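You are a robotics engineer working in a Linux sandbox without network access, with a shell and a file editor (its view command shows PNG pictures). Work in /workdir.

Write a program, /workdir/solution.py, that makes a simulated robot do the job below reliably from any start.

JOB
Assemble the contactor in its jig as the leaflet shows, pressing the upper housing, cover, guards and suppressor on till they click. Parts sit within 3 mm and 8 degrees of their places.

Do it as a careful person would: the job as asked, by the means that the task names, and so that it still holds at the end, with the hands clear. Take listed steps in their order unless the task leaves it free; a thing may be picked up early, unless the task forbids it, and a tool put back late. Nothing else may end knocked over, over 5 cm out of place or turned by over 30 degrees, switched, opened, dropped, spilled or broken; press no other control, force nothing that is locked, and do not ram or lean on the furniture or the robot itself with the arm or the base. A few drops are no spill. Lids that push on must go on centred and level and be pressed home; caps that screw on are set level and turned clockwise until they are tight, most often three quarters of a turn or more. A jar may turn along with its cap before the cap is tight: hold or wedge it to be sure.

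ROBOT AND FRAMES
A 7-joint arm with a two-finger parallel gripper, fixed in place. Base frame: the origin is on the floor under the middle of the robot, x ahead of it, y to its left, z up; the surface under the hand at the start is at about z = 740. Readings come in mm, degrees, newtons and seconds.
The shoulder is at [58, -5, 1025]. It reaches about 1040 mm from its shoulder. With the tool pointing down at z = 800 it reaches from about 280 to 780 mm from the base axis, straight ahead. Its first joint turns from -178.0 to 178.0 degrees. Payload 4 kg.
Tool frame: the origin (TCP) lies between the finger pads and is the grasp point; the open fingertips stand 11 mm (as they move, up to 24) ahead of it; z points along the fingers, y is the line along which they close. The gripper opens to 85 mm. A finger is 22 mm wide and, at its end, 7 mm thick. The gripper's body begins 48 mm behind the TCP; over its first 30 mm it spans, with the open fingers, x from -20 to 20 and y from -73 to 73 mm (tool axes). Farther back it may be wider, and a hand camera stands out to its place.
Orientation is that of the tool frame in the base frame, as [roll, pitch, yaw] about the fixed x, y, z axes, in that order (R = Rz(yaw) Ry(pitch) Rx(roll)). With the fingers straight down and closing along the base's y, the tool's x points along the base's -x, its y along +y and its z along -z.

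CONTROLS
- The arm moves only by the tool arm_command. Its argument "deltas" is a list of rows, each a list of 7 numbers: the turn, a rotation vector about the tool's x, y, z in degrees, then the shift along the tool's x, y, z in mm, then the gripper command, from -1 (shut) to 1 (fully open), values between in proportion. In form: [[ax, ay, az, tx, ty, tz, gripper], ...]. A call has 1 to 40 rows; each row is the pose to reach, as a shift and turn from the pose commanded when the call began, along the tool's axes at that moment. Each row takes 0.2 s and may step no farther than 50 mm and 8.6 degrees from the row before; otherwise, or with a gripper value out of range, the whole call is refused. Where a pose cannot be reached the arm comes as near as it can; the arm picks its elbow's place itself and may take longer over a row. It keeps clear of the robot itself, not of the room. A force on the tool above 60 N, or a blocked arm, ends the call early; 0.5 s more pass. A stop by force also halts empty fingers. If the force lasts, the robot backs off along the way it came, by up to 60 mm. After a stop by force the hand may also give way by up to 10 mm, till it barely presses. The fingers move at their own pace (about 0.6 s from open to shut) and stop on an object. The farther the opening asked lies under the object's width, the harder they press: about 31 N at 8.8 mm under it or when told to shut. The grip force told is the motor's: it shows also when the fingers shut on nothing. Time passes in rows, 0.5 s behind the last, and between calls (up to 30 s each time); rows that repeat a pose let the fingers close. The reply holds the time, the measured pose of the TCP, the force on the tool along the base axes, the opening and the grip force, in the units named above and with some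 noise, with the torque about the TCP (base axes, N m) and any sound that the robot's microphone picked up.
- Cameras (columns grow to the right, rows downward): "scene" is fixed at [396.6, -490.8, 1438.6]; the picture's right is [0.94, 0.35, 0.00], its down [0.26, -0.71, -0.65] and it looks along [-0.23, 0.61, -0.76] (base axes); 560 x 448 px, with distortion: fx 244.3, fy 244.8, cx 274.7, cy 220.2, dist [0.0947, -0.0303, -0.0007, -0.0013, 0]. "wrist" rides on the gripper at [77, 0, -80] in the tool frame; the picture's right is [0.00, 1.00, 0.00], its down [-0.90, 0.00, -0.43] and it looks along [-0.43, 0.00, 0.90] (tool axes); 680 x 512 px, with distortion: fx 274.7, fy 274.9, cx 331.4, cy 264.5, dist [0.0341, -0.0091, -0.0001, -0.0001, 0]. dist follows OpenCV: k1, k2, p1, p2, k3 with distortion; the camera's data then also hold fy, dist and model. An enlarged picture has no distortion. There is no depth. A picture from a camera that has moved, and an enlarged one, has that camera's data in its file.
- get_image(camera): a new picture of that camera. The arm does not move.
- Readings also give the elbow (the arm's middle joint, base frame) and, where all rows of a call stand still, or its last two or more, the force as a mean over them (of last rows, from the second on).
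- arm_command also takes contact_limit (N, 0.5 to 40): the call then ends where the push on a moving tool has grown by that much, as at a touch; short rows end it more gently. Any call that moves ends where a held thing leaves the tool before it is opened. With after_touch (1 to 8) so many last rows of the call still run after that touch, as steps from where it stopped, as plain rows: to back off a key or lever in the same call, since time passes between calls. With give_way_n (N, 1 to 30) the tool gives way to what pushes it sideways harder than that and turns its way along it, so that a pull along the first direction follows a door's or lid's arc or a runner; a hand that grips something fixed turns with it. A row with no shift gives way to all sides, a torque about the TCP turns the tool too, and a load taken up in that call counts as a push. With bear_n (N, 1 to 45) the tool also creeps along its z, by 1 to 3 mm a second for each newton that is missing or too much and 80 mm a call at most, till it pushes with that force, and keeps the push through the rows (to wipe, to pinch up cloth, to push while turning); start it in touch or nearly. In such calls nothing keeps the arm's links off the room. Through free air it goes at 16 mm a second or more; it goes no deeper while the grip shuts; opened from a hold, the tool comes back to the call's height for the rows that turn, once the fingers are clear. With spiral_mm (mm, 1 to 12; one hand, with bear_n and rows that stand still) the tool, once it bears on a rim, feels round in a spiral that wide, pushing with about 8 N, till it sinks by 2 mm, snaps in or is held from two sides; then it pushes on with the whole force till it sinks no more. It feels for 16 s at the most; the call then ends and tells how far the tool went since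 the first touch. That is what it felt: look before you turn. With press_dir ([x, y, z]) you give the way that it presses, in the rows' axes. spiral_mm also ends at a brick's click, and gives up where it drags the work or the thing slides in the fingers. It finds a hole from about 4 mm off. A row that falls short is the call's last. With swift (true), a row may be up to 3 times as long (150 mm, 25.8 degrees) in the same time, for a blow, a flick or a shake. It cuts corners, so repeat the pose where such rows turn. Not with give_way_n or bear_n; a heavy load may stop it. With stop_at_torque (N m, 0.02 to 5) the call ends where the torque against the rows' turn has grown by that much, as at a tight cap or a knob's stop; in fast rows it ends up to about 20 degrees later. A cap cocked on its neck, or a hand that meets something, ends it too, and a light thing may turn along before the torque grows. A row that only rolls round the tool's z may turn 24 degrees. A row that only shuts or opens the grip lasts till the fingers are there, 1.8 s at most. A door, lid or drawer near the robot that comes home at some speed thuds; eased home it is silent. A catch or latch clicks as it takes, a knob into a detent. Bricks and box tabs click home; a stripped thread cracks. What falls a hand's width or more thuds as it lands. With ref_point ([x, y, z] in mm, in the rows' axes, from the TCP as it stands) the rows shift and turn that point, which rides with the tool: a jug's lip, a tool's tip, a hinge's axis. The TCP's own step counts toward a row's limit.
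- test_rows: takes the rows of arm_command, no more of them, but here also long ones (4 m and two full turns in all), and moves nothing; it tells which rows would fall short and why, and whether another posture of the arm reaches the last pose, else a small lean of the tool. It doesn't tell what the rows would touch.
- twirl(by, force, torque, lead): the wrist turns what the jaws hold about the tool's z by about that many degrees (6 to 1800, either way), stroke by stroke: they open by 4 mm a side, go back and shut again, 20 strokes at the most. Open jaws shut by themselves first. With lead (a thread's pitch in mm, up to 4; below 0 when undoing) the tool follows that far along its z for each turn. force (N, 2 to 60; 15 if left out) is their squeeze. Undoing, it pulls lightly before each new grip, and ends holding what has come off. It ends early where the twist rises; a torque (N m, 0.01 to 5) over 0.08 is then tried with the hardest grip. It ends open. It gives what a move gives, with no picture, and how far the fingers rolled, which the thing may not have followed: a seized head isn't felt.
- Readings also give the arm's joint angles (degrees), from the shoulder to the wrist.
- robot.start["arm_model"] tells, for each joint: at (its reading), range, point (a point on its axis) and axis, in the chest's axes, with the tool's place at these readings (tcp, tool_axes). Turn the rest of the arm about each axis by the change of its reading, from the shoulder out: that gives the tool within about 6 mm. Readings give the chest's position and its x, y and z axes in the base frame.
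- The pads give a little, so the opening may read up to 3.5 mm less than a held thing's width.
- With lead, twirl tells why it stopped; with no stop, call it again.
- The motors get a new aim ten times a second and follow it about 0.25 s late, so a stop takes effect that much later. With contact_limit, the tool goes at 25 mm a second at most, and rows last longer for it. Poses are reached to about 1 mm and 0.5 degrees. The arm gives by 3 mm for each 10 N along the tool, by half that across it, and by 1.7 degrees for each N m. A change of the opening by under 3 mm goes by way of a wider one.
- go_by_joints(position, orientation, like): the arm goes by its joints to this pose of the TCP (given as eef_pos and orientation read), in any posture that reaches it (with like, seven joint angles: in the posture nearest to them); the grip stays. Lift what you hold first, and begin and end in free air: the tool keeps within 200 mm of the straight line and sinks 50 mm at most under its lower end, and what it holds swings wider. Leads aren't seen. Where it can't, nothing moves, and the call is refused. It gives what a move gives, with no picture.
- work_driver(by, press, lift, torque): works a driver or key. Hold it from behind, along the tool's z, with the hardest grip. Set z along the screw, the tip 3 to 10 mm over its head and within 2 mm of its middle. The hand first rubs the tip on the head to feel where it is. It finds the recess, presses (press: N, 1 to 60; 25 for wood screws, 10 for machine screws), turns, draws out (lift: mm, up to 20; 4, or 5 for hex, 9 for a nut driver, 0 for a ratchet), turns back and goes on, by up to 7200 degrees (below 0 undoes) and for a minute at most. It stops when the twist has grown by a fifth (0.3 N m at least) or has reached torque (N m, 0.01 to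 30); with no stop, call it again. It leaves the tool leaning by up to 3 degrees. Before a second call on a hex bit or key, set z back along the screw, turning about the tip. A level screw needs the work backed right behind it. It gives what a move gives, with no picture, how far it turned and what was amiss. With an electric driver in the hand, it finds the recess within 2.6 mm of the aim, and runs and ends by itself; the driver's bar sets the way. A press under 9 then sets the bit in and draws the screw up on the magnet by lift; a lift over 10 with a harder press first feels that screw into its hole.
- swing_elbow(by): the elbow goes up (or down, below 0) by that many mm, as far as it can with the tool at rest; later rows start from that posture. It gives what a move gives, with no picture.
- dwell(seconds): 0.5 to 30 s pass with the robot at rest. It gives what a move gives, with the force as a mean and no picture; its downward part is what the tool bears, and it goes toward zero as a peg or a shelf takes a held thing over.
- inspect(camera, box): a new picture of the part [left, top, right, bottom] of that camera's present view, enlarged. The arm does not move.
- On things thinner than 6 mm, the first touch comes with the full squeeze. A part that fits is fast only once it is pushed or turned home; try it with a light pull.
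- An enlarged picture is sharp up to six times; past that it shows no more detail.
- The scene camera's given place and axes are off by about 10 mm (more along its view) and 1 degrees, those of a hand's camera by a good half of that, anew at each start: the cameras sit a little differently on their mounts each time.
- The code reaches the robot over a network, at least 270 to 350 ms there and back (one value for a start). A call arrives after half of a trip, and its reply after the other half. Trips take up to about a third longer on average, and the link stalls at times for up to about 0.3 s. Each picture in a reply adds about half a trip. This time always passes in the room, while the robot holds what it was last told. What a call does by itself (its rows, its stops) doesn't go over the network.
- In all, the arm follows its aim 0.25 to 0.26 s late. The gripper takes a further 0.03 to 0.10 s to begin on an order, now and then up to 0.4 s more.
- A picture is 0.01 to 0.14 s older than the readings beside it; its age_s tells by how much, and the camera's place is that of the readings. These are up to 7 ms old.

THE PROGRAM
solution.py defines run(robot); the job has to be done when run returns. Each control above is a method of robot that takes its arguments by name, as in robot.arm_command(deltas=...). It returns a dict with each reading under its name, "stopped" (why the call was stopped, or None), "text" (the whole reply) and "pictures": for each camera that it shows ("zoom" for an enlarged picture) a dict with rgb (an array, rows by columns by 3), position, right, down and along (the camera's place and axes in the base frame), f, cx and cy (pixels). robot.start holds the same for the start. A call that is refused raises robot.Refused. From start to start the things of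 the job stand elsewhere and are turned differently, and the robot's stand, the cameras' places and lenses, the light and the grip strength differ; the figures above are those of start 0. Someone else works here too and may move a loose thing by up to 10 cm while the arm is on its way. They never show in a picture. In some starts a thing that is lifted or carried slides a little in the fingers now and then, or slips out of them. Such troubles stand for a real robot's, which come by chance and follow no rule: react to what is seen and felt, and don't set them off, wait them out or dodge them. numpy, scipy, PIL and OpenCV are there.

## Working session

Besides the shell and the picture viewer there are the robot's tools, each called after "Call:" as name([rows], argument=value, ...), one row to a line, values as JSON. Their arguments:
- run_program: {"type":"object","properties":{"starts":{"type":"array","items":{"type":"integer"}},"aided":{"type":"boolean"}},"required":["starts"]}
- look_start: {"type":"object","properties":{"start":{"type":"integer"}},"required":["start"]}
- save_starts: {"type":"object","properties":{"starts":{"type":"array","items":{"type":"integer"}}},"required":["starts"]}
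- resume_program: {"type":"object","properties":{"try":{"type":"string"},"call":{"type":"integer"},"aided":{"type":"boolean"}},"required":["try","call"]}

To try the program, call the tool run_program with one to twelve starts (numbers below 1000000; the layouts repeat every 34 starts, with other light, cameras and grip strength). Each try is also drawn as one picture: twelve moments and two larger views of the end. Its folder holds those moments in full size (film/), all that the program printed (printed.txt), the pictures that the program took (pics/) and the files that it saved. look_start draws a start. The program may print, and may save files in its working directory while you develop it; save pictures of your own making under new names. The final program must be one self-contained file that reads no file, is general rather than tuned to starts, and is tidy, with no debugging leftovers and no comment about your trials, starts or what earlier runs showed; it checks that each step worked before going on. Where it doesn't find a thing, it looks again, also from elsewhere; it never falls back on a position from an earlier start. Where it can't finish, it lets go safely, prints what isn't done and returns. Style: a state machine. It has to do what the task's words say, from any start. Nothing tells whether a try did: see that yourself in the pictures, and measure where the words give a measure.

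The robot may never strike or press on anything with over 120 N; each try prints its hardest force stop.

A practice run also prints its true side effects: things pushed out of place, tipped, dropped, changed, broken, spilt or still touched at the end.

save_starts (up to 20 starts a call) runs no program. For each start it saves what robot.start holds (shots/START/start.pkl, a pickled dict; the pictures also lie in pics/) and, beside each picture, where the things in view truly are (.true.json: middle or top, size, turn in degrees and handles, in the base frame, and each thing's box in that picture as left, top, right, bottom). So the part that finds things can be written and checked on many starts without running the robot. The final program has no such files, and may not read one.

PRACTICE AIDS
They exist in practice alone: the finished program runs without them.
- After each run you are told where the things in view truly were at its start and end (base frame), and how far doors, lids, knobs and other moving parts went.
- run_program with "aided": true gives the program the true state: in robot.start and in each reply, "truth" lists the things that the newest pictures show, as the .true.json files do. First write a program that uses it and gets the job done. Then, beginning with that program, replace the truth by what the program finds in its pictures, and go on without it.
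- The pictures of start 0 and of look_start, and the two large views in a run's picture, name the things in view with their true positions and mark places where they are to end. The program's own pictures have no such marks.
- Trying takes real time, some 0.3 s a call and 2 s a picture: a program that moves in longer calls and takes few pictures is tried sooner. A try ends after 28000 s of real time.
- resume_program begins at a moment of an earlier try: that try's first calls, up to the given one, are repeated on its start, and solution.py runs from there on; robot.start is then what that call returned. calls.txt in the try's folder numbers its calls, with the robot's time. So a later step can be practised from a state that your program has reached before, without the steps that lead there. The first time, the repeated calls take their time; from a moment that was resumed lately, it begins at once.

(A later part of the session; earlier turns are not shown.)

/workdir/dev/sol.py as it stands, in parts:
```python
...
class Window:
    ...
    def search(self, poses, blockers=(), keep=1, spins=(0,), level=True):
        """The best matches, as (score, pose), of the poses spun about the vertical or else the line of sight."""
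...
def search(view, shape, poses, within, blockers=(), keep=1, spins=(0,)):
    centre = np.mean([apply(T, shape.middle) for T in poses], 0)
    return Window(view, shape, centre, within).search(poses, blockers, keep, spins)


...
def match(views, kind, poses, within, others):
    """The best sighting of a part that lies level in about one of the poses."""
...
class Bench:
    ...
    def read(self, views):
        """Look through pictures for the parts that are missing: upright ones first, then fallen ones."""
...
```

```bash
cd /workdir && awk '/^== AIM step 16/{p=1} /^== CHOOSE/{p=0} p' runs/026_start19/log.txt | cut -c1-260 | head -50; grep -l "heard: pop" runs/0[23]*/log.txt | while read f; do echo $f; grep -B12 -A4 "heard: pop" $f | cut -c1-220; done; awk '/^== AIM step 16/{p=1} /^== CHOOSE/{p=0} p' runs/026_start15/log.txt | cut -c1-260 | head -30
```

```text
== AIM step 16 guard (3556s)
   919 t2616 arm23  part [-70.7   34.27  39.88] r[  0.    0.1 146.2] F [0.2, 0.6, -0.4] w 54.0 g43 
   920 t2618 arm6  part [ 1.07  1.02 39.7 ] r[  -0.1   -0.3 -180. ] F [-1.3, -0.4, 0.1] w 54.0 g43 
   922 inspect [239, 247, 404, 371]
held (True, False) slid [ 1.36 -0.07  0.02] [-0.22  1.1  -0.07] grade 0.72 (was 0.41) truth-est [  59.  -275.  -116.2] yaw -28.6 tilt 0
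host moved [-0.16  0.24  0.01] r[ 0.  -0.   0.1] seat [-35.25   0.82  75.81] r[  0.1   0.1 179.8]
== INSERT step 16 guard (3575s)
   923 t2622 arm3  part [ 0.55  0.82 39.48] r[   0.2    0.3 -179.6] F [0.1, 0.37, 0.21] w 54.0 g43 
   924 t2623 arm3  part [-0.38 -0.11 39.51] r[ -0.3  -0.2 179.8] F [0.32, 0.3, -0.02] w 54.0 g42 
   925 t2626 arm16 {'contact_limit': 4} part [-0.42 -0.33 31.92] r[ -0.1  -0.3 179.8] F [-0.7, 0.1, 1.5] w 54.0 g43 stopped in row 7: the force on the tool changed by as much as was asked; the commanded pose now lies on the row's line, as far along as the tool
   926 t2628 arm8 {'bear_n': 10} part [-0.11 -0.92 31.53] r[  0.1  -0.5 179.7] F [-2.52, 0.01, 8.81] w 54.0 g43 
   927 t2636 arm2 {'bear_n': 8, 'spiral_mm': 2.5} part [ 5.88 -0.69  2.2 ] r[   0.6    2.5 -179.2] F [-0.91, -0.25, 5.73] w 54.0 g43 the tool went since the first touch: [-0.7, 4.5, -29.3] | stopped in row 2: it sank and bears again, or is held from two sides;
== PRESS step 16 guard (3609s)
   928 t2637 arm5 {'bear_n': 10} part [ 5.98 -0.94  1.71] r[   0.5    2.3 -179.2] F [-2.41, -0.01, 8.7] w 54.0 g43 
   929 t2639 arm5 {'bear_n': 20} part [ 6.29 -1.04  1.42] r[   0.5    2.1 -179.3] F [-5.15, -0.22, 18.25] w 54.0 g43 
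   930 t2641 arm5 {'bear_n': 32} part [ 6.69 -1.43  0.41] r[   0.9    2.3 -179.3] F [-7.83, -0.67, 29.12] w 54.0 g43 
   931 t2643 arm5 {'bear_n': 45} part [ 7.2  -1.25 -8.09] r[   0.7    2.3 -179.3] F [-10.55, 0.19, 37.21] w 54.0 g43 
   932 t2645 arm8 {'bear_n': 2} part [ 5.54 -0.71 -7.4 ] r[   0.6    2.6 -179.2] F [-2.14, 0.78, 8.56] w 54.0 g42 
   933 t2648 arm8 {'bear_n': 2} part [ 5.94 -0.61 -7.4 ] r[   0.6    2.6 -179.2] F [-0.76, -0.63, 1.99] w 54.0 g42 
   934 t2650 arm5 {'contact_limit': 3} part [ 5.93 -0.5  -1.8 ] r[   0.6    2.6 -179.2] F [0.07, -0.22, 0.11] w 54.0 g42 
== WITHDRAW step 16 guard (3653s)
   935 t2652 arm6  part [ 6.08 -0.61 38.3 ] r[   0.6    2.6 -179.2] F [-0.14, -0.23, 0.03] w 54.0 g43 
== AIM step 16 guard (3656s)
   936 t2653 arm1  part [-0.64  0.04 40.7 ] r[ -0.2  -0.1 179.8] F [-0.4, -0.5, 0.0] w 54.0 g42 
   938 inspect [238, 242, 404, 367]
held (False, False) slid [ 0.19 -0.01  0.  ] [ 0.13  0.78 -0.17] grade 0.33 (was 0.33) truth-est [  58.1 -272.2 -117.3] yaw -28.7 tilt 0
host moved [ 0.43  0.57 -0.02] r[-0.   0.   0.2] seat [-35.68   0.25  75.79] r[   0.1    0.1 -180. ]
== PUT_DOWN step 16 guard (3664s)
   939 t2661 arm14  [-203.27 -118.49   47.36] r[-179.9    1.9  120.1] F [-0.3, -0.3, 0.8] w 54.0 g43 
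   941 inspect [229, 254, 415, 394]
held (True, True) slid [-2.07 -0.08 -7.41] [ 0.18 -4.41 -0.04] grade 0.79 (was 0.26) truth-est [ 181.5 -438.4  -27.8] yaw 30.6 tilt 0
   942 t2667 arm12 {'contact_limit': 2} [-201.67 -116.39   28.66] r[-179.9   -2.5  119.7] F [0.24, 0.23, -0.12] w 54.0 g43 
   943 t2669 arm9 {'contact_limit': 2} [-201.87 -116.09   20.86] r[179.7  -2.3 119.7] F [0.4, -0.4, 0.9] w 54.0 g42 stopped in row 7: the force on the tool changed by as much as was asked; the commanded pose now lies on the row's line, as far along as the tool
   944 t2671 arm1  [-201.87 -116.09   20.76] r[179.7  -2.3 119.7] F [-0.04, 0.16, 0.34] w 74.1 g0 
   945 t2672 arm5  [-201.57 -117.09   55.66] r[179.7  -2.3 119.7] F [0.07, 0.14, 0.38] w 74.1 g0 
== STUDY step 16 guard (3692s)
   946 t2674 arm5  [-175.01 -183.87  132.56] r[179.9  -0.2 112.6] F [-0.1, 0.0, 0.4] w 84.8 g0 
   948 inspect [217, 46, 434, 209]
   949 t2680 arm12  [-203.27 -118.79  122.66] r[-179.9    0.2   32.7] F [0.1, 0.3, -0.3] w 84.8 g0 
   951 inspect [250, 174, 402, 288]
   952 t2687 arm21  [-199.37 -121.99  120.66] r[179.8   0.1 178.7] F [0.7, -0.4, 0.5] w 84.8 g0 
   953 t2688 arm2  [-197.97 -122.69  121.06] r[-180.     0.  -167.3] F [0.2, -0.7, 1.1] w 84.8 g0 
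   955 inspect [241, 165, 418, 298]
studied guard 0.68 rest 0 tilt 0 [475.97 173.42 749.6 ] at [475.59 173.43 750.13] 22 truth-est [ 178.  -437.4   -0.6] yaw 31.3 tilt 0 24s
== PICK step 16 guard (3735s)
plan close y w54 ahead [ 0.  0. -1.] cam [ 1. -0. -0.] tip [3.75 0.   7.2 ] open 68 final True gap 0.0 cost 2.8
   956 t2714 arm11  [-201.97 -115.99   75.76] r[-179.6    0.   119.8] F [0.3, 0.1, -0.7] w 67.8 g0 
   957 t2719 arm21 {'contact_limit': 4} [-201.77 -116.09   38.66] r[-180.     0.2  119.9] F [0.17, -0.19, -0.42] w 67.8 g0 
   958 t2722 arm8 {'contact_limit': 4} [-201.87 -116.09   26.86] r[179.8  -0.2 119.9] F [-0.26, 0.34, -0.17] w 67.8 g0 
   959 t2724 arm1  [-201.97 -115.99   27.16] r[179.8  -0.2 119.9] F [0.1, 0.15, 0.0] w 54.0 g42 
runs/027_start45/log.txt
   832 t2238 arm1  [144.16 142.4   26.74] r[-180.    -9.9   92.1] F [-0.14, -0.11, 0.15] w 53.8 g40 
   833 t2240 arm4  part [-108.16 -147.88  -56.38] r[  0.4   0.3 -87.8] F [0.2, -0.15, -0.14] w 53.8 g40 
== AIM step 17 guard (3394s)
   834 t2244 arm17  part [ 0.56 -0.17 38.51] r[-0.1 -0.1 -0.3] F [0.2, 1.1, 0.3] w 53.8 g40 
   836 inspect [240, 246, 405, 370]
held (True, False) slid [ 0.1  -0.02 -0.  ] [-0.12  0.53  0.06] grade 0.82 (was 0.81) truth none
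host moved [ 0.48 -0.09 -0.01] r[-0.  -0.   0.1] seat [35.19  0.31 76.06] r[  0.    0.4 180. ]
== INSERT step 17 guard (3404s)
   837 t2251 arm15 {'contact_limit': 4} part [-0.36 -0.06 13.1 ] r[ 0.1 -0.2  0. ] F [-0.01, -0.11, 0.1] w 53.8 g40 
   838 t2254 arm10 {'contact_limit': 5} part [-0.73  0.03  0.2 ] r[ 0.1 -0.3  0. ] F [-0.48, 0.28, 2.47] w 53.8 g40 heard: snap
== PRESS step 17 guard (3413s)
== RELEASE step 17 guard (3413s)
   839 t2255 arm1  [ 41.38   0.13 102.34] r[-179.6   -9.3  179.9] F [-0.23, -0.08, 0.25] w 59.9 g0 heard: pop
   841 t2261 arm19 {'contact_limit': 2.5} [ 41.78   0.43 136.04] r[-179.7   -9.3 -180. ] F [-0.11, 0.15, -0.17] w 59.9 g0 
== CHECK step 17 guard (3419s)
   842 t2262 arm1  [ 41.38   1.53 160.14] r[-179.7   -9.3  179.9] F [-0.2, 0.1, -0.6] w 84.8 g0 
   844 inspect [266, 232, 381, 319]
== AIM step 16 guard (3496s)
   950 t2664 arm22  part [ 0.6  -1.61 39.28] r[  0.1  -0.1 179.7] F [0.0, 0.0, 0.0] w 54.1 g30 
   952 inspect [245, 263, 411, 388]
held (True, False) slid [-0.04  0.14  0.  ] [-0.31 -0.02  0.25] grade 0.76 (was 0.72) truth none
host moved [ 0.16 -0.17 -0.01] r[ 0.   0.  -0.1] seat [-35.37   0.56  75.89] r[   0.1   -0.  -179.9]
== INSERT step 16 guard (3508s)
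   953 t2667 arm3  part [-0.17  0.13 39.66] r[ -0.    0.3 180. ] F [-0.29, 0.03, 0.01] w 54.1 g30 
   954 t2672 arm16 {'contact_limit': 4} part [-0.21  0.43 13.08] r[  -0.1    0.  -179.7] F [-0.11, -0.22, -0.1] w 54.1 g30 
   955 t2673 arm3  part [-0.21  0.33 13.28] r[  -0.1    0.  -179.7] F [-0.06, 0.02, 0.28] w 54.1 g29 
   956 t2676 arm10 {'contact_limit': 5} part [-0.46  0.31  0.28] r[  -0.1   -0.1 -179.7] F [-2.08, -0.09, 6.73] w 54.1 g29 stopped in row 10: the force on the tool changed by as much as was asked; the commanded pose now lies on the row's line, as far along as 
== PRESS step 16 guard (3524s)
   957 t2677 arm5 {'bear_n': 10} part [-0.11 -0.04  0.19] r[  -0.    -0.2 -179.7] F [-2.82, -0.03, 8.67] w 54.1 g30 heard: snap
== RELEASE step 16 guard (3528s)
   958 t2680 arm8 {'bear_n': 2} part [-0.26  0.11  0.28] r[  -0.1   -0.1 -179.7] F [-0.69, -0.26, 3.37] w 54.1 g30 
   959 t2681 arm1  [-38.97   0.35 103.17] r[-179.5    0.1 -179.4] F [0.03, -0.19, 0.6] w 60.0 g0 
   961 t2687 arm20 {'contact_limit': 2.5} [-39.07   0.55 137.27] r[-179.5    0.1 -179.4] F [0.07, 0.24, -0.03] w 60.0 g0 
== CHECK step 16 guard (3542s)
   962 t2688 arm1  [-38.47   0.95 161.77] r[-179.6    0.1 -179.4] F [0.1, 0.3, 0.9] w 85.4 g0 
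   964 inspect [270, 235, 388, 323]
seated guard 0.76 off [-0.42  0.32 -0.02] r[  -0.    -0.1 -180. ] in jig [-34.94   0.24  75.87] r[-0.1 -0.1  0.1] truth none
```

```bash
cd /workdir && grep -A60 "heard: pop" runs/027_start45/log.txt | cut -c1-230; grep -c "left" runs/027_start45/log.txt; grep -n "heard" runs/027_start45/log.txt | cut -c1-200; grep -l "pop" runs/*/log.txt runs/*/printed.txt
```

```text
   839 t2255 arm1  [ 41.38   0.13 102.34] r[-179.6   -9.3  179.9] F [-0.23, -0.08, 0.25] w 59.9 g0 heard: pop
   841 t2261 arm19 {'contact_limit': 2.5} [ 41.78   0.43 136.04] r[-179.7   -9.3 -180. ] F [-0.11, 0.15, -0.17] w 59.9 g0 
== CHECK step 17 guard (3419s)
   842 t2262 arm1  [ 41.38   1.53 160.14] r[-179.7   -9.3  179.9] F [-0.2, 0.1, -0.6] w 84.8 g0 
   844 inspect [266, 232, 381, 319]
seated guard 0.84 off [-0.15  0.02 -0.07] r[ 0.  -0.1 -0. ] in jig [35.34  0.29 75.99] r[  0.1   0.3 179.9] truth none
== CHOOSE step 18 suppressor (3423s)
== MEASURE step 18 suppressor (3423s)
   845 t2269 arm16  [70.29 83.6  86.04] r[-179.8   -0.1   81.3] F [0.4, -0.2, 0.3] w 31.6 g0 
   847 inspect [265, 219, 383, 308]
relocated suppressor 0.70 [729.31 103.6  740.27] r[-0.  -0.  -8.2] moved [-0.17  0.33 -0.09] truth none
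== PICK step 18 suppressor (3430s)
plan close y w18 ahead [ 0.  0. -1.] cam [ 1. -0. -0.] tip [0.   0.   8.03] open 32 final True gap 0.0 cost 2.4
   848 t2273 arm1  [69.79 84.4  83.04] r[179.8   0.2  81.9] F [-0.6, 0.7, 0.3] w 31.6 g0 
   849 t2278 arm21 {'contact_limit': 4} [69.39 83.9  45.84] r[179.8   0.1  81.4] F [-0.11, -0.01, -0.28] w 31.6 g0 
   850 t2281 arm9 {'contact_limit': 4} [69.99 83.9  32.04] r[-179.8   -0.2   82. ] F [0.05, 0.13, -0.05] w 31.6 g0 
   851 t2282 arm1  [69.99 84.   32.24] r[-179.8   -0.2   82. ] F [0.15, 0.14, 0.23] w 17.9 g40 
   852 t2284 arm4  part [-69.23 -83.71 -81.32] r[  0.4   0.2 -97.9] F [0.03, 0.33, 0.03] w 17.9 g40 
== AIM step 18 suppressor (3440s)
   853 t2287 arm10  part [-4.36 -3.14 24.76] r[ -0.6   1.8 -98. ] F [-0.5, -0.9, 0.0] w 17.9 g40 
DROP(3mm from jig,126 high)
   854 t2288 arm1  part [-3.79 -3.49 24.66] r[ -0.8   1.5 -98. ] F [0.01, 0.17, 0.18] w 84.7 g0 
   856 t2292 arm6  part [-3.93 -3.01 64.46] r[ -0.8   1.5 -98. ] F [-0.01, 0.07, 0.18] w 84.7 g0 
   857 t2294 arm1  part [-3.82 -2.96 64.16] r[ -0.8   1.6 -98. ] F [0.18, 0.1, 0.17] w 0.2 g32 
== RECOVER step 18 suppressor (3448s)
== SEEK step 18 suppressor (3449s)
   859 t2298 arm4  [ -0.39 -57.61 293.24] r[180.   -9.5  89.8] F [-0.4, -0.9, 0.1] w 85.1 g0 
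   861 inspect [161, 57, 501, 313]
read 1s leaflet [  1.39 189.14  -0.38] r[0.2 0.1 0.4]
   suppressor 1 
== CHOOSE step 18 suppressor (3453s)
== STUDY step 18 suppressor (3453s)
   862 t2302 arm6  [ 17.6  -65.74 142.04] r[-179.9    0.1  105.9] F [-0.1, -0.7, -0.8] w 85.1 g0 
   864 inspect [177, 5, 480, 233]
   865 t2308 arm12  [ 16.2   14.26 174.54] r[180.   0.  26.] F [0.4, 0.0, -0.9] w 85.1 g0 
   867 inspect [241, 170, 415, 301]
   868 t2315 arm21  [ -8.92   0.9  175.24] r[179.7  -0.1 171.9] F [-0.2, -0.8, 0.2] w 85.1 g0 
   869 t2316 arm2  [ -9.12  -2.6  175.54] r[-179.9   -0.2 -173.8] F [-0.6, -0.4, 0.3] w 85.1 g0 
   871 inspect [235, 158, 428, 303]
studied suppressor 0.00 rest 0 tilt 0 [648.44 169.91 768.36] at [648.44 169.91 758.36] 50 truth none 22s
== CHOOSE step 18 suppressor (3489s)
== STUDY step 18 suppressor (3489s)
   872 t2342 arm12  [ 16.29 -69.04 234.34] r[179.6  -0.1 106.3] F [-0.2, -0.1, -0.3] w 85.1 g0 
   874 inspect [174, 6, 475, 233]
   875 t2348 arm12  [ -4.82   1.69 220.44] r[179.8   0.2  26.3] F [-0.9, -1.0, 1.1] w 85.1 g0 
   877 inspect [215, 145, 434, 310]
   878 t2355 arm21  [  3.28  -3.72 220.24] r[-180.    -0.1  172.4] F [-0.1, -0.6, 0.4] w 85.1 g0 
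   879 t2356 arm2  [  3.48  -2.22 220.04] r[ 179.7    0.1 -173.2] F [0.7, -0.2, 0.7] w 85.1 g0 
   881 inspect [205, 135, 449, 318]
studied suppressor 0.74 rest 0 tilt 1 [644.74 171.24 855.73] at [645.01 173.28 850.12] 50 truth none 36s
== PICK step 18 suppressor (3549s)
plan close x w28 ahead [ 0.  0. -1.] cam [-0.  1.  0.] tip [0.   0.   8.07] open 42 final True gap 0.0 cost 2.2
   882 t2387 arm4  [  3.68  -1.92 167.64] r[-179.7   -1.2  165.5] F [-0.7, -0.5, -0.2] w 42.6 g0 
   883 t2390 arm11 {'contact_limit': 4} [  3.18   0.28 150.74] r[-179.9   -0.9  165.9] F [0.05, -0.01, -0.12] w 42.6 g0 
   884 t2392 arm3  [  2.58  -0.32 150.64] r[179.8  -1.4 165.9] F [-0.04, 0.14, -0.13] w 42.6 g0 
   885 t2394 arm9 {'contact_limit': 4} [  2.38  -0.92 136.94] r[-179.9   -1.   165.9] F [0.12, 0.13, -0.15] w 42.6 g0 
   886 t2396 arm1  [  2.38  -0.82 137.24] r[-179.9   -1.   165.9] F [0.07, -0.02, -0.45] w 28.0 g40 
   887 t2397 arm4  part [-1.82  0.78 24.64] r[   1.3    0.3 -104. ] F [0.38, -0.18, -0.32] w 28.0 g40 
== AIM step 18 suppressor (3572s)
   888 t2401 arm12  part [-0.59  1.13 15.84] r[  0.1  -0.2 179.7] F [-0.6, 0.3, 0.0] w 28.0 g40 
   890 inspect [257, 260, 388, 359]
1
263:   220 t558 arm26 {'contact_limit': 5} part [0.99 0.08 0.24] r[-0.1 -0.3  0.2] F [-0.39, 0.17, 2.97] w 54.0 g39 heard: snap
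901:   727 t1953 arm5 {'bear_n': 10} part [ 0.22 -0.21  0.03] r[-0.1 -0.2  0.1] F [-2.88, -0.97, 8.4] w 50.0 g40 heard: snap
1012:   819 t2209 arm10 {'contact_limit': 5} part [-0.38 -0.05  0.16] r[  -0.2   -0.1 -179.6] F [-0.43, -0.09, 2.48] w 54.0 g40 heard: snap
1040:   838 t2254 arm10 {'contact_limit': 5} part [-0.73  0.03  0.2 ] r[ 0.1 -0.3  0. ] F [-0.48, 0.28, 2.47] w 53.8 g40 heard: snap
1043:   839 t2255 arm1  [ 41.38   0.13 102.34] r[-179.6   -9.3  179.9] F [-0.23, -0.08, 0.25] w 59.9 g0 heard: pop
1109:   893 t2409 arm7 {'contact_limit': 5} part [-0.21 -0.13 -0.36] r[  0.3  -0.  179.8] F [-0.08, 0.08, 1.8] w 28.0 g40 heard: snap
runs/027_start45/log.txt
```

```bash
cd /workdir && python - <<'E'
import glob,re,numpy as np
rows=[]
for f in sorted(glob.glob('runs/0[23]*_start*/log.txt')):
    L=open(f).read().split('\n'); held=None; snap=None
    for i,l in enumerate(L):
        if l.startswith('held'): held=l
        if 'heard: snap' in l: snap=l
        if l.startswith('seated guard'):
            off=re.search(r'off \[([^\]]*)\]',l).group(1).split(); jig=re.search(r'in jig \[([^\]]*)\]',l).group(1).split()
            s=re.search(r'part \[([^\]]*)\]',snap).group(1).split(); sl=re.search(r'slid \[([^\]]*)\]',held).group(1).split()
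            side=np.sign(float(jig[0]))
            rows.append((f[5:17],side,float(off[0]),float(off[1]),float(s[0]),float(s[1]),float(s[2]),float(sl[0]),float(sl[2]),abs(float(jig[0]))))
A=np.array([r[1:] for r in rows]); np.set_printoptions(precision=2,suppress=True,linewidth=200)
print(len(A)); print('side offx offy snapx snapy snapz slidx slidz |x|'); print(A.mean(0)); print(A.std(0)); print(A.min(0)); print(A.max(0))
print(np.sort(A[:,0]*A[:,1])); print(np.sort(A[:,0]*A[:,3]))
# weights
import collections
W=collections.defaultdict(list)
for f in sorted(glob.glob('runs/030_start*/log.txt')):
    st=None
    for l in open(f):
        m=re.match(r'== (\w+) step \d+ ([a-z ]*) \(',l)
        if m: st=m.groups()
        elif st and st[0]=='INSERT' and ' arm3 ' in l:
            W[st[1]].append(float(re.search(r'F \[([^\]]*)\]',l).group(1).split(',')[2]))
for k,v in W.items(): print(k,len(v),np.median(v).round(2))
E
grep -h "spiral_mm" runs/02[4-9]*/log.txt runs/030*/log.txt | wc -l; for f in runs/02[4-9]*/log.txt runs/030*/log.txt; do awk -v f=$f '/^== /{s=$4" "$5} /spiral_mm/{print f, s, $0}' $f; done | cut -c6-230
```

```text
54
side offx offy snapx snapy snapz slidx slidz |x|
[ 0.   -0.01 -0.04 -0.01 -0.02  0.25 -0.04  0.   35.18]
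[1.   0.38 0.22 0.37 0.21 0.3  0.29 0.01 0.31]
[-1.   -0.72 -0.52 -0.73 -0.42 -0.34 -1.18 -0.01 34.51]
[ 1.    0.78  0.62  0.81  0.61  0.86  0.48  0.01 35.88]
[-0.65 -0.62 -0.45 -0.4  -0.38 -0.38 -0.37 -0.35 -0.25 -0.2  -0.2  -0.16 -0.15 -0.11 -0.02 -0.   -0.    0.04  0.08  0.1   0.12  0.13  0.13  0.14  0.16  0.17  0.19  0.21  0.21  0.22  0.23  0.29  0.29
  0.31  0.32  0.36  0.37  0.38  0.39  0.42  0.42  0.42  0.43  0.43  0.45  0.5   0.52  0.54  0.55  0.6   0.7   0.71  0.72  0.78]
[-0.73 -0.59 -0.59 -0.49 -0.47 -0.44 -0.38 -0.35 -0.32 -0.26 -0.25 -0.15 -0.12 -0.11 -0.08 -0.04 -0.01 -0.01  0.    0.    0.01  0.02  0.06  0.08  0.08  0.08  0.09  0.11  0.11  0.12  0.23  0.25  0.26
  0.26  0.26  0.27  0.3   0.3   0.31  0.31  0.31  0.33  0.36  0.38  0.38  0.39  0.43  0.49  0.6   0.6   0.68  0.77  0.8   0.81]
core 10 -1.27
coil 11 -0.67
spring 9 -0.02
carrier 10 -1.0
upper housing 22 -0.44
terminal 59 -0.16
bridge 34 -0.13
cover 15 -0.28
guard 16 -0.15
suppressor 8 -0.04
lower housing 9 -0.44
37
024_start11/log.txt 4 carrier    319 t899 arm2 {'bear_n': 8, 'spiral_mm': 2.5} part [-1.16  0.49  3.7 ] r[-1.2 -0.5  0.2] F [-0.48, 0.16, 6.59] w 20.2 g24 the tool went since the first touch: [-2.6, -1.6, -5.6] | stopped in r
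024_start11/log.txt 13 bridge    950 t2716 arm2 {'bear_n': 8, 'spiral_mm': 2.5} part [ 4.28 -7.04  9.34] r[-1.1  0.3  0.4] F [0.95, -0.66, 7.86] w 12.0 g24 the tool went since the first touch: [1.7, 4.3, -3.2]
024_start11/log.txt 13 bridge    959 t2748 arm2 {'bear_n': 8, 'spiral_mm': 2.5} part [ 2.34 -3.95  7.48] r[-0.  -0.1 -0.2] F [-1.35, -0.26, 8.06] w 12.0 g24 the tool went since the first touch: [1.6, 1.9, -0.5]
024_start11/log.txt 13 bridge    991 t2845 arm2 {'bear_n': 8, 'spiral_mm': 2.5} part [-1.92 -2.19  7.03] r[-0.9 -0.1 -1.4] F [-1.23, -0.27, 7.94] w 12.4 g23 the tool went since the first touch: [-0.7, -1.8, -0.4]
024_start11/log.txt 13 bridge    1002 t2880 arm2 {'bear_n': 8, 'spiral_mm': 2.5} part [-1.73 -2.08  7.45] r[-0.8 -0.1 -1.4] F [-1.95, -0.52, 8.01] w 12.4 g24 the tool went since the first touch: [-0.4, -1.8, 0.2]
024_start11/log.txt 13 bridge    1034 t2976 arm2 {'bear_n': 8, 'spiral_mm': 2.5} part [ 1.21 -2.74  7.3 ] r[-0.1 -0.2 -0.9] F [-1.26, -1.01, 7.99] w 11.9 g24 the tool went since the first touch: [1.1, 0.5, -0.1]
024_start11/log.txt 13 bridge    1045 t3012 arm2 {'bear_n': 8, 'spiral_mm': 2.5} part [-2.32 -1.62  8.03] r[-1.  -0.1 -1.1] F [-2.14, -0.08, 8.04] w 11.9 g24 the tool went since the first touch: [-0.3, -2.1, 0.2]
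024_start8/log.txt 11 terminal    515 t1428 arm2 {'bear_n': 8, 'spiral_mm': 2.5} part [ 1.09 -0.8  -0.7 ] r[ 0.5  0.1 -0.3] F [-2.57, 0.94, 7.72] w 13.7 g30 the tool went since the first touch: [0.6, 0.8, -0.3]
024_start8/log.txt 12 bridge    617 t1712 arm2 {'bear_n': 8, 'spiral_mm': 2.5} part [-0.94  0.48  0.97] r[  -0.3   -1.2 -180. ] F [-1.77, 0.61, 5.12] w 8.0 g30 the tool went since the first touch: [-0.1, -0.1, -6.1] | stopped
024_start8/log.txt 13 bridge    666 t1856 arm2 {'bear_n': 8, 'spiral_mm': 2.5} part [ 1.32  1.16 15.78] r[ -0.7   0.5 179.3] F [-0.06, 0.02, 7.91] w 11.8 g30 the tool went since the first touch: [-1.0, -1.1, 0.0]
024_start8/log.txt 13 bridge    675 t1888 arm2 {'bear_n': 8, 'spiral_mm': 2.5} part [ 1.32  0.96 15.47] r[ -0.4  -0.  178.7] F [0.08, -0.07, 7.95] w 11.8 g30 the tool went since the first touch: [-1.7, -1.4, 0.2]
024_start8/log.txt 13 bridge    705 t1981 arm2 {'bear_n': 8, 'spiral_mm': 2.5} part [ 1.18  0.61 15.89] r[ -0.7   0.  179.1] F [-0.11, -0.09, 7.99] w 12.1 g30 the tool went since the first touch: [-1.5, -1.3, 0.1]
024_start8/log.txt 13 bridge    714 t2012 arm2 {'bear_n': 8, 'spiral_mm': 2.5} part [ 1.16  1.43 15.91] r[ -0.5  -0.1 178.9] F [-0.03, -0.12, 8.03] w 12.1 g30 the tool went since the first touch: [-1.3, -1.4, 0.2]
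024_start8/log.txt 13 bridge    745 t2096 arm2 {'bear_n': 8, 'spiral_mm': 2.5} part [ 1.4   1.76 15.64] r[ -0.5   0.1 179.3] F [-0.02, -0.11, 7.93] w 12.2 g30 the tool went since the first touch: [-0.8, -1.3, 0.2]
024_start8/log.txt 13 bridge    753 t2126 arm2 {'bear_n': 8, 'spiral_mm': 2.5} part [ 1.93  1.75 15.63] r[ -0.6   0.4 179.4] F [0.06, -0.07, 7.97] w 12.2 g30 the tool went since the first touch: [-0.9, -1.6, 0.2]
024_start8/log.txt 13 bridge    784 t2221 arm2 {'bear_n': 8, 'spiral_mm': 2.5} part [ 1.58  2.21 15.69] r[ -0.6   0.3 179.4] F [0.0, -0.09, 7.92] w 11.9 g30 the tool went since the first touch: [-1.3, -1.6, 0.3]
024_start8/log.txt 13 bridge    792 t2251 arm2 {'bear_n': 8, 'spiral_mm': 2.5} part [ 0.66  1.07 15.72] r[ -0.2   0.1 179. ] F [-0.04, -0.08, 7.93] w 11.9 g30 the tool went since the first touch: [-1.6, -1.1, 0.2]
026_start17/log.txt 7 terminal    294 t768 arm2 {'bear_n': 8, 'spiral_mm': 2.5} part [-0.92 -2.18  0.95] r[-0.4 -0.2 -0.9] F [-1.03, 0.57, 7.9] w 14.0 g31 the tool went since the first touch: [0.5, -1.2, -0.4]
026_start19/log.txt 16 guard    927 t2636 arm2 {'bear_n': 8, 'spiral_mm': 2.5} part [ 5.88 -0.69  2.2 ] r[   0.6    2.5 -179.2] F [-0.91, -0.25, 5.73] w 54.0 g43 the tool went since the first touch: [-0.7, 4.5, -29.3] | stopp
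028_start34/log.txt 9 terminal    499 t1284 arm2 {'bear_n': 8, 'spiral_mm': 2.5} part [ 1.27 -1.56  1.26] r[-0.1 -0.4 -0.9] F [-2.03, -0.63, 7.95] w 11.1 g36 the tool went since the first touch: [0.8, 0.1, -0.3]
028_start37/log.txt 2 coil    233 t636 arm2 {'bear_n': 8, 'spiral_mm': 2.5} part [1.9  0.21 4.13] r[ -0.1  -0.5 179.5] F [-0.71, -1.06, 7.52] w 37.9 g26 the tool went since the first touch: [-0.9, 1.6, -0.1]
028_start37/log.txt 2 coil    243 t671 arm2 {'bear_n': 8, 'spiral_mm': 2.5} part [-1.08 -1.19  4.22] r[ -0.1   0.1 179.3] F [-1.3, 1.06, 7.41] w 37.9 g26 the tool went since the first touch: [0.8, -1.1, 0.0]
028_start37/log.txt 2 coil    279 t784 arm2 {'bear_n': 8, 'spiral_mm': 2.5} part [ 0.69 -1.14  4.59] r[ 0.1 -0.5 -0.3] F [-1.15, 0.83, 7.46] w 38.0 g26 the tool went since the first touch: [0.7, 0.0, 0.0]
028_start37/log.txt 2 coil    291 t823 arm2 {'bear_n': 8, 'spiral_mm': 2.5} part [ 1.34 -0.03  4.39] r[-0.  -0.4 -0.8] F [-3.93, 0.41, 7.43] w 38.0 g26 the tool went since the first touch: [-0.3, 0.1, 0.0]
028_start37/log.txt 2 coil    321 t921 arm2 {'bear_n': 8, 'spiral_mm': 2.5} part [0.49 0.31 4.53] r[-0.8 -0.  -1.7] F [-3.82, 0.37, 7.44] w 38.2 g26 the tool went since the first touch: [-0.8, 0.0, 0.1]
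028_start37/log.txt 2 coil    331 t957 arm2 {'bear_n': 8, 'spiral_mm': 2.5} part [-0.25 -0.22  4.33] r[-0.5 -0.2 -0.6] F [-3.69, 0.6, 7.42] w 38.2 g25 the tool went since the first touch: [-0.4, -0.3, 0.1]
028_start37/log.txt 2 coil    365 t1061 arm2 {'bear_n': 8, 'spiral_mm': 2.5} part [ 1.43 -0.28  4.86] r[ 0.3 -0.1 -0.4] F [-3.62, 0.22, 7.51] w 38.2 g26 the tool went since the first touch: [0.3, 0.9, 0.0]
028_start37/log.txt 2 coil    377 t1099 arm2 {'bear_n': 8, 'spiral_mm': 2.5} part [2.97 2.4  4.86] r[-0.6 -0.2  0.7] F [-0.61, -1.02, 7.38] w 38.2 g26 the tool went since the first touch: [-3.3, 2.4, 0.0]
028_start39/log.txt 2 coil    240 t638 arm2 {'bear_n': 8, 'spiral_mm': 2.5} part [ 1.18 -1.58  4.76] r[ 0.1 -0.   0.3] F [-2.64, -0.37, 7.49] w 38.0 g26 the tool went since the first touch: [0.6, 1.1, 0.0]
028_start39/log.txt 2 coil    251 t676 arm2 {'bear_n': 8, 'spiral_mm': 2.5} part [ 1.29 -1.18  4.56] r[ 0.   0.  -1.5] F [-1.53, -1.08, 7.46] w 38.0 g26 the tool went since the first touch: [-0.1, 1.7, 0.0]
028_start39/log.txt 2 coil    282 t788 arm2 {'bear_n': 8, 'spiral_mm': 2.5} part [ 2.07 -2.02  3.39] r[ -0.4  -0.5 178.7] F [-1.33, -0.95, 7.5] w 37.9 g25 the tool went since the first touch: [0.5, 2.4, -0.1]
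028_start39/log.txt 2 coil    294 t827 arm2 {'bear_n': 8, 'spiral_mm': 2.5} part [-1.09 -1.98  3.18] r[  0.2   0.6 179.5] F [-1.72, 1.42, 7.59] w 37.9 g26 the tool went since the first touch: [0.7, -0.8, 0.0]
028_start39/log.txt 2 coil    327 t932 arm2 {'bear_n': 8, 'spiral_mm': 2.5} part [ 1.08 -2.15  4.82] r[ 0.  -0.2  0.6] F [-1.55, -1.64, 7.44] w 37.7 g26 the tool went since the first touch: [0.6, 0.6, 0.0]
028_start39/log.txt 2 coil    337 t965 arm2 {'bear_n': 8, 'spiral_mm': 2.5} part [ 1.19 -2.3   4.52] r[ 0.1 -0.2 -0.6] F [-0.99, 0.67, 7.51] w 37.7 g26 the tool went since the first touch: [1.1, 1.1, 0.0]
028_start39/log.txt 2 coil    368 t1067 arm2 {'bear_n': 8, 'spiral_mm': 2.5} part [-1.13 -1.65  4.73] r[-0.7 -0.6 -0.6] F [0.27, 2.04, 7.41] w 37.8 g26 the tool went since the first touch: [0.4, -0.6, 0.1]
028_start39/log.txt 2 coil    384 t1111 arm2 {'bear_n': 8, 'spiral_mm': 2.5} part [ 0.1  -1.54  4.72] r[-0.2 -0.1 -0.2] F [-1.85, 0.05, 7.48] w 37.8 g26 the tool went since the first touch: [0.4, -0.1, 0.0]
030_start77/log.txt 14 bridge    425 t1086 arm2 {'bear_n': 8, 'spiral_mm': 2.5} part [ 2.49  2.43 -3.05] r[ 0.   0.2 -0. ] F [-0.89, -0.42, 7.44] w 12.1 g31 the tool went since the first touch: [-3.3, 1.6, -8.2] | stopped in 
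```

```bash
cd /workdir && sed -n '1,95p' src/5_plan.py; cat dev/drop.py; grep -n "clicked" src/*.py dev/wrap.py dev/summ.py
```

```text
# ---------------------------------------------------------------- the hand's room and reach

DOWN = pose(rx=180)
SHOULDER, WRIST_TO_TCP = np.array([58.0, 0.0, 1025.0]), 309.5
UPPER_ARM, FOREARM = 420.8, 314.4
WIDEST = 85.0


def tool_pose(place, yaw, pitch=0):
    """The tool pointing down with its camera toward yaw; pitch swings the fingers to the camera's side."""
    return pose(place, rz=yaw) @ DOWN @ pose(ry=pitch)


def wrist_of(T):
    return T[..., :3, 3] - WRIST_TO_TCP * T[..., :3, 2] - SHOULDER


def yaw_of(T):
    return math.degrees(math.atan2(T[1, 0] + T[0, 1], T[0, 0] - T[1, 1]))


def twist_of(T):
    """The yaw of a tool pose, counted from the arm's own direction."""
    return wrap(yaw_of(T) - heading(wrist_of(T)))


def swing_of(T):
    """The lean of a tool pose, as a level rotation vector."""
    axis = np.array([T[1, 2], -T[0, 2], 0])
    return unit(axis) * math.atan2(norm(axis), -T[2, 2])


def reachable(T, spare=0.0):
    wrist = wrist_of(T)
    span = norm(wrist)
    if not 265 + spare < span < 722 - spare or math.hypot(*wrist[:2]) < 250 + spare:
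        return False
    drop = math.acos((span ** 2 + FOREARM ** 2 - UPPER_ARM ** 2) / (2 * span * FOREARM)) - math.asin(wrist[2] / span)
    forearm = np.r_[unit(wrist[:2]) * math.cos(drop), -math.sin(drop)]
    return forearm @ T[:3, 2] > math.cos(math.radians(105)) and abs(twist_of(T)) < 166 - spare / 3


def between(A, B, pitch=40.0, sweep=7.5):
    """Poses on the straight way from A to B, turning the way round that the wrist allows."""
    swing_a, swing_b = swing_of(A), swing_of(B)
    yaw_a, yaw_b = twist_of(A) + heading(wrist_of(A)), twist_of(B) + heading(wrist_of(B))
    turn = abs(yaw_b - yaw_a) + math.degrees(norm(swing_b - swing_a))
    count = max(1, math.ceil(norm(B[:3, 3] - A[:3, 3]) / pitch), math.ceil(turn / sweep))
    poses = []
    for t in np.arange(1, count + 1) / count:
        T = tool_pose(A[:3, 3] + t * (B[:3, 3] - A[:3, 3]), yaw_a + t * (yaw_b - yaw_a))
        poses.append(twisted(T, np.r_[0, 0, 0, swing_a + t * (swing_b - swing_a)], T[:3, 3]))
    return poses


def hand_boxes(shut, opened):
    """The room that one half (y > 0) of the hand sweeps between two openings, as low and high corners."""
    tip, out = fingertip(shut), opened / 2
    return np.array([[(-11, shut / 2, tip - 38), (11, out + 7, tip)],
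                     [(-8, shut / 2, tip - 50), (8, out + 13, tip - 7.5)],
                     [(-17, 0, -50), (17, out + 36, fingertip(opened) - 30)],
                     [(-24, 0, -80), (24, max(out + 36, 50), -44)],
                     [(-52, 0, -WRIST_TO_TCP), (52, 62, -74)],
                     [(20, 0, -110), (99, 26, -66)],
                     [(-74, 0, -200), (114, 30, -84)]], float)


def box_corners(boxes):
    """The outer corners of both halves of the hand."""
    return np.stack([boxes[:, [0, 0, 1, 1] * 2, 0], boxes[:, [1] * 8, 1] * ([1] * 4 + [-1] * 4),
                     boxes[:, [0, 1] * 4, 2]], -1).reshape(-1, 3)


class Obstacles:
    """The skins of things on the table, for telling how near the hand comes to them."""

    def __init__(self, bodies, level):
        self.level = level
        bodies = [(shape, T @ pose((0, -2, 0), rx=2) if shape is LEAFLET else T) for shape, T in bodies]    # to be safe
        self.skins = [apply(T, shape.skin).astype(np.float32) for shape, T in bodies]
        self.middles = np.array([apply(T, shape.middle) for shape, T in bodies])
        self.radii = np.array([shape.radius for shape, _ in bodies])

    @staticmethod
    def _gaps(points, boxes):
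        points = np.array([points[:, 0], np.abs(points[:, 1]), points[:, 2]])
        outside = np.maximum(np.maximum(boxes[:, 0, :, None] - points, points - boxes[:, 1, :, None]), 0)
        return np.sqrt(np.square(outside).sum(1).min(0))

    def clearance(self, T, boxes, enough=4.0, every=1):
        """The least distance from the boxes of the hand to the table or a thing; no more than enough."""
        least = min(enough, apply(T, box_corners(boxes))[:, 2].min() - self.level)
        back, boxes = inv(T).astype(np.float32), boxes.astype(np.float32)

# practice only: let parts fall on purpose, to try the recovery
_RNG = None; _DROPPED = collections.Counter()
@_hook(Job, 'aim')
def _(orig, s):
    global _RNG
    if _RNG is None: _RNG = np.random.default_rng(int(abs(s.bench.jig[1, 3]) * 1000))
    n = len(s.bench.seated)
    if _DROPPED[n] < max(1, DROP_AT.count(n)):
        _DROPPED[n] += 1
        if _RNG.random() < DROP_P or n in DROP_AT:
            f, h, tilt = _RNG.uniform(*DROP_F), _RNG.uniform(10, 50), _RNG.uniform(0, 35)
            if n in DROP_AT and _DROPPED[n] == 1: f = _RNG.uniform(0.95, 1.0)
            goal = s.over_seat(s.bench.top() + 10 - s.bench.seat()[2, 3]); T = s.arm.tool.copy()
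            T[:2, 3] += f * (goal[:2, 3] - T[:2, 3]); T[2, 3] += h + 10
            near = norm(T[:2, 3] - s.bench.jig[:2, 3]) < 60 + s.thing.kind.shape.radius
            if near: T[2, 3] = goal[2, 3] + 10; tilt /= 3
            a = _RNG.uniform(0, 6.28); U = twisted(T, np.radians([0, 0, 0, tilt * math.cos(a), tilt * math.sin(a), 0]), T[:3, 3])
            U = U if reachable(U, 15) else T
            if reachable(U, 5):
                s.travel(U); log('DROP(%.0fmm from jig,%.0f high)' % (norm(T[:2, 3] - s.bench.jig[:2, 3]), (U @ s.held)[2, 3] - 740))
                s.arm.grip(85); s.arm.rest(1); s.arm.glide(shifted(s.arm.tool, 40 * UP)); s.arm.grip(0)
                raise Stopped
    return orig(s)
src/6_arm.py:12:        self.robot, self.opening, self.clicked = robot, robot.start['gripper_width'], False
src/6_arm.py:21:        self.clicked = self.clicked or 'snap' in heard or 'click' in heard
src/7_job.py:207:        found = (self.arm.clicked or not bench.step.click) and bench.see_seated(views, bench.seat())
src/7_job.py:321:        arm.clicked = False
src/7_job.py:346:            if not arm.clicked:
src/7_job.py:348:        if not arm.clicked:
src/7_job.py:391:        self.arm.clicked = False
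```

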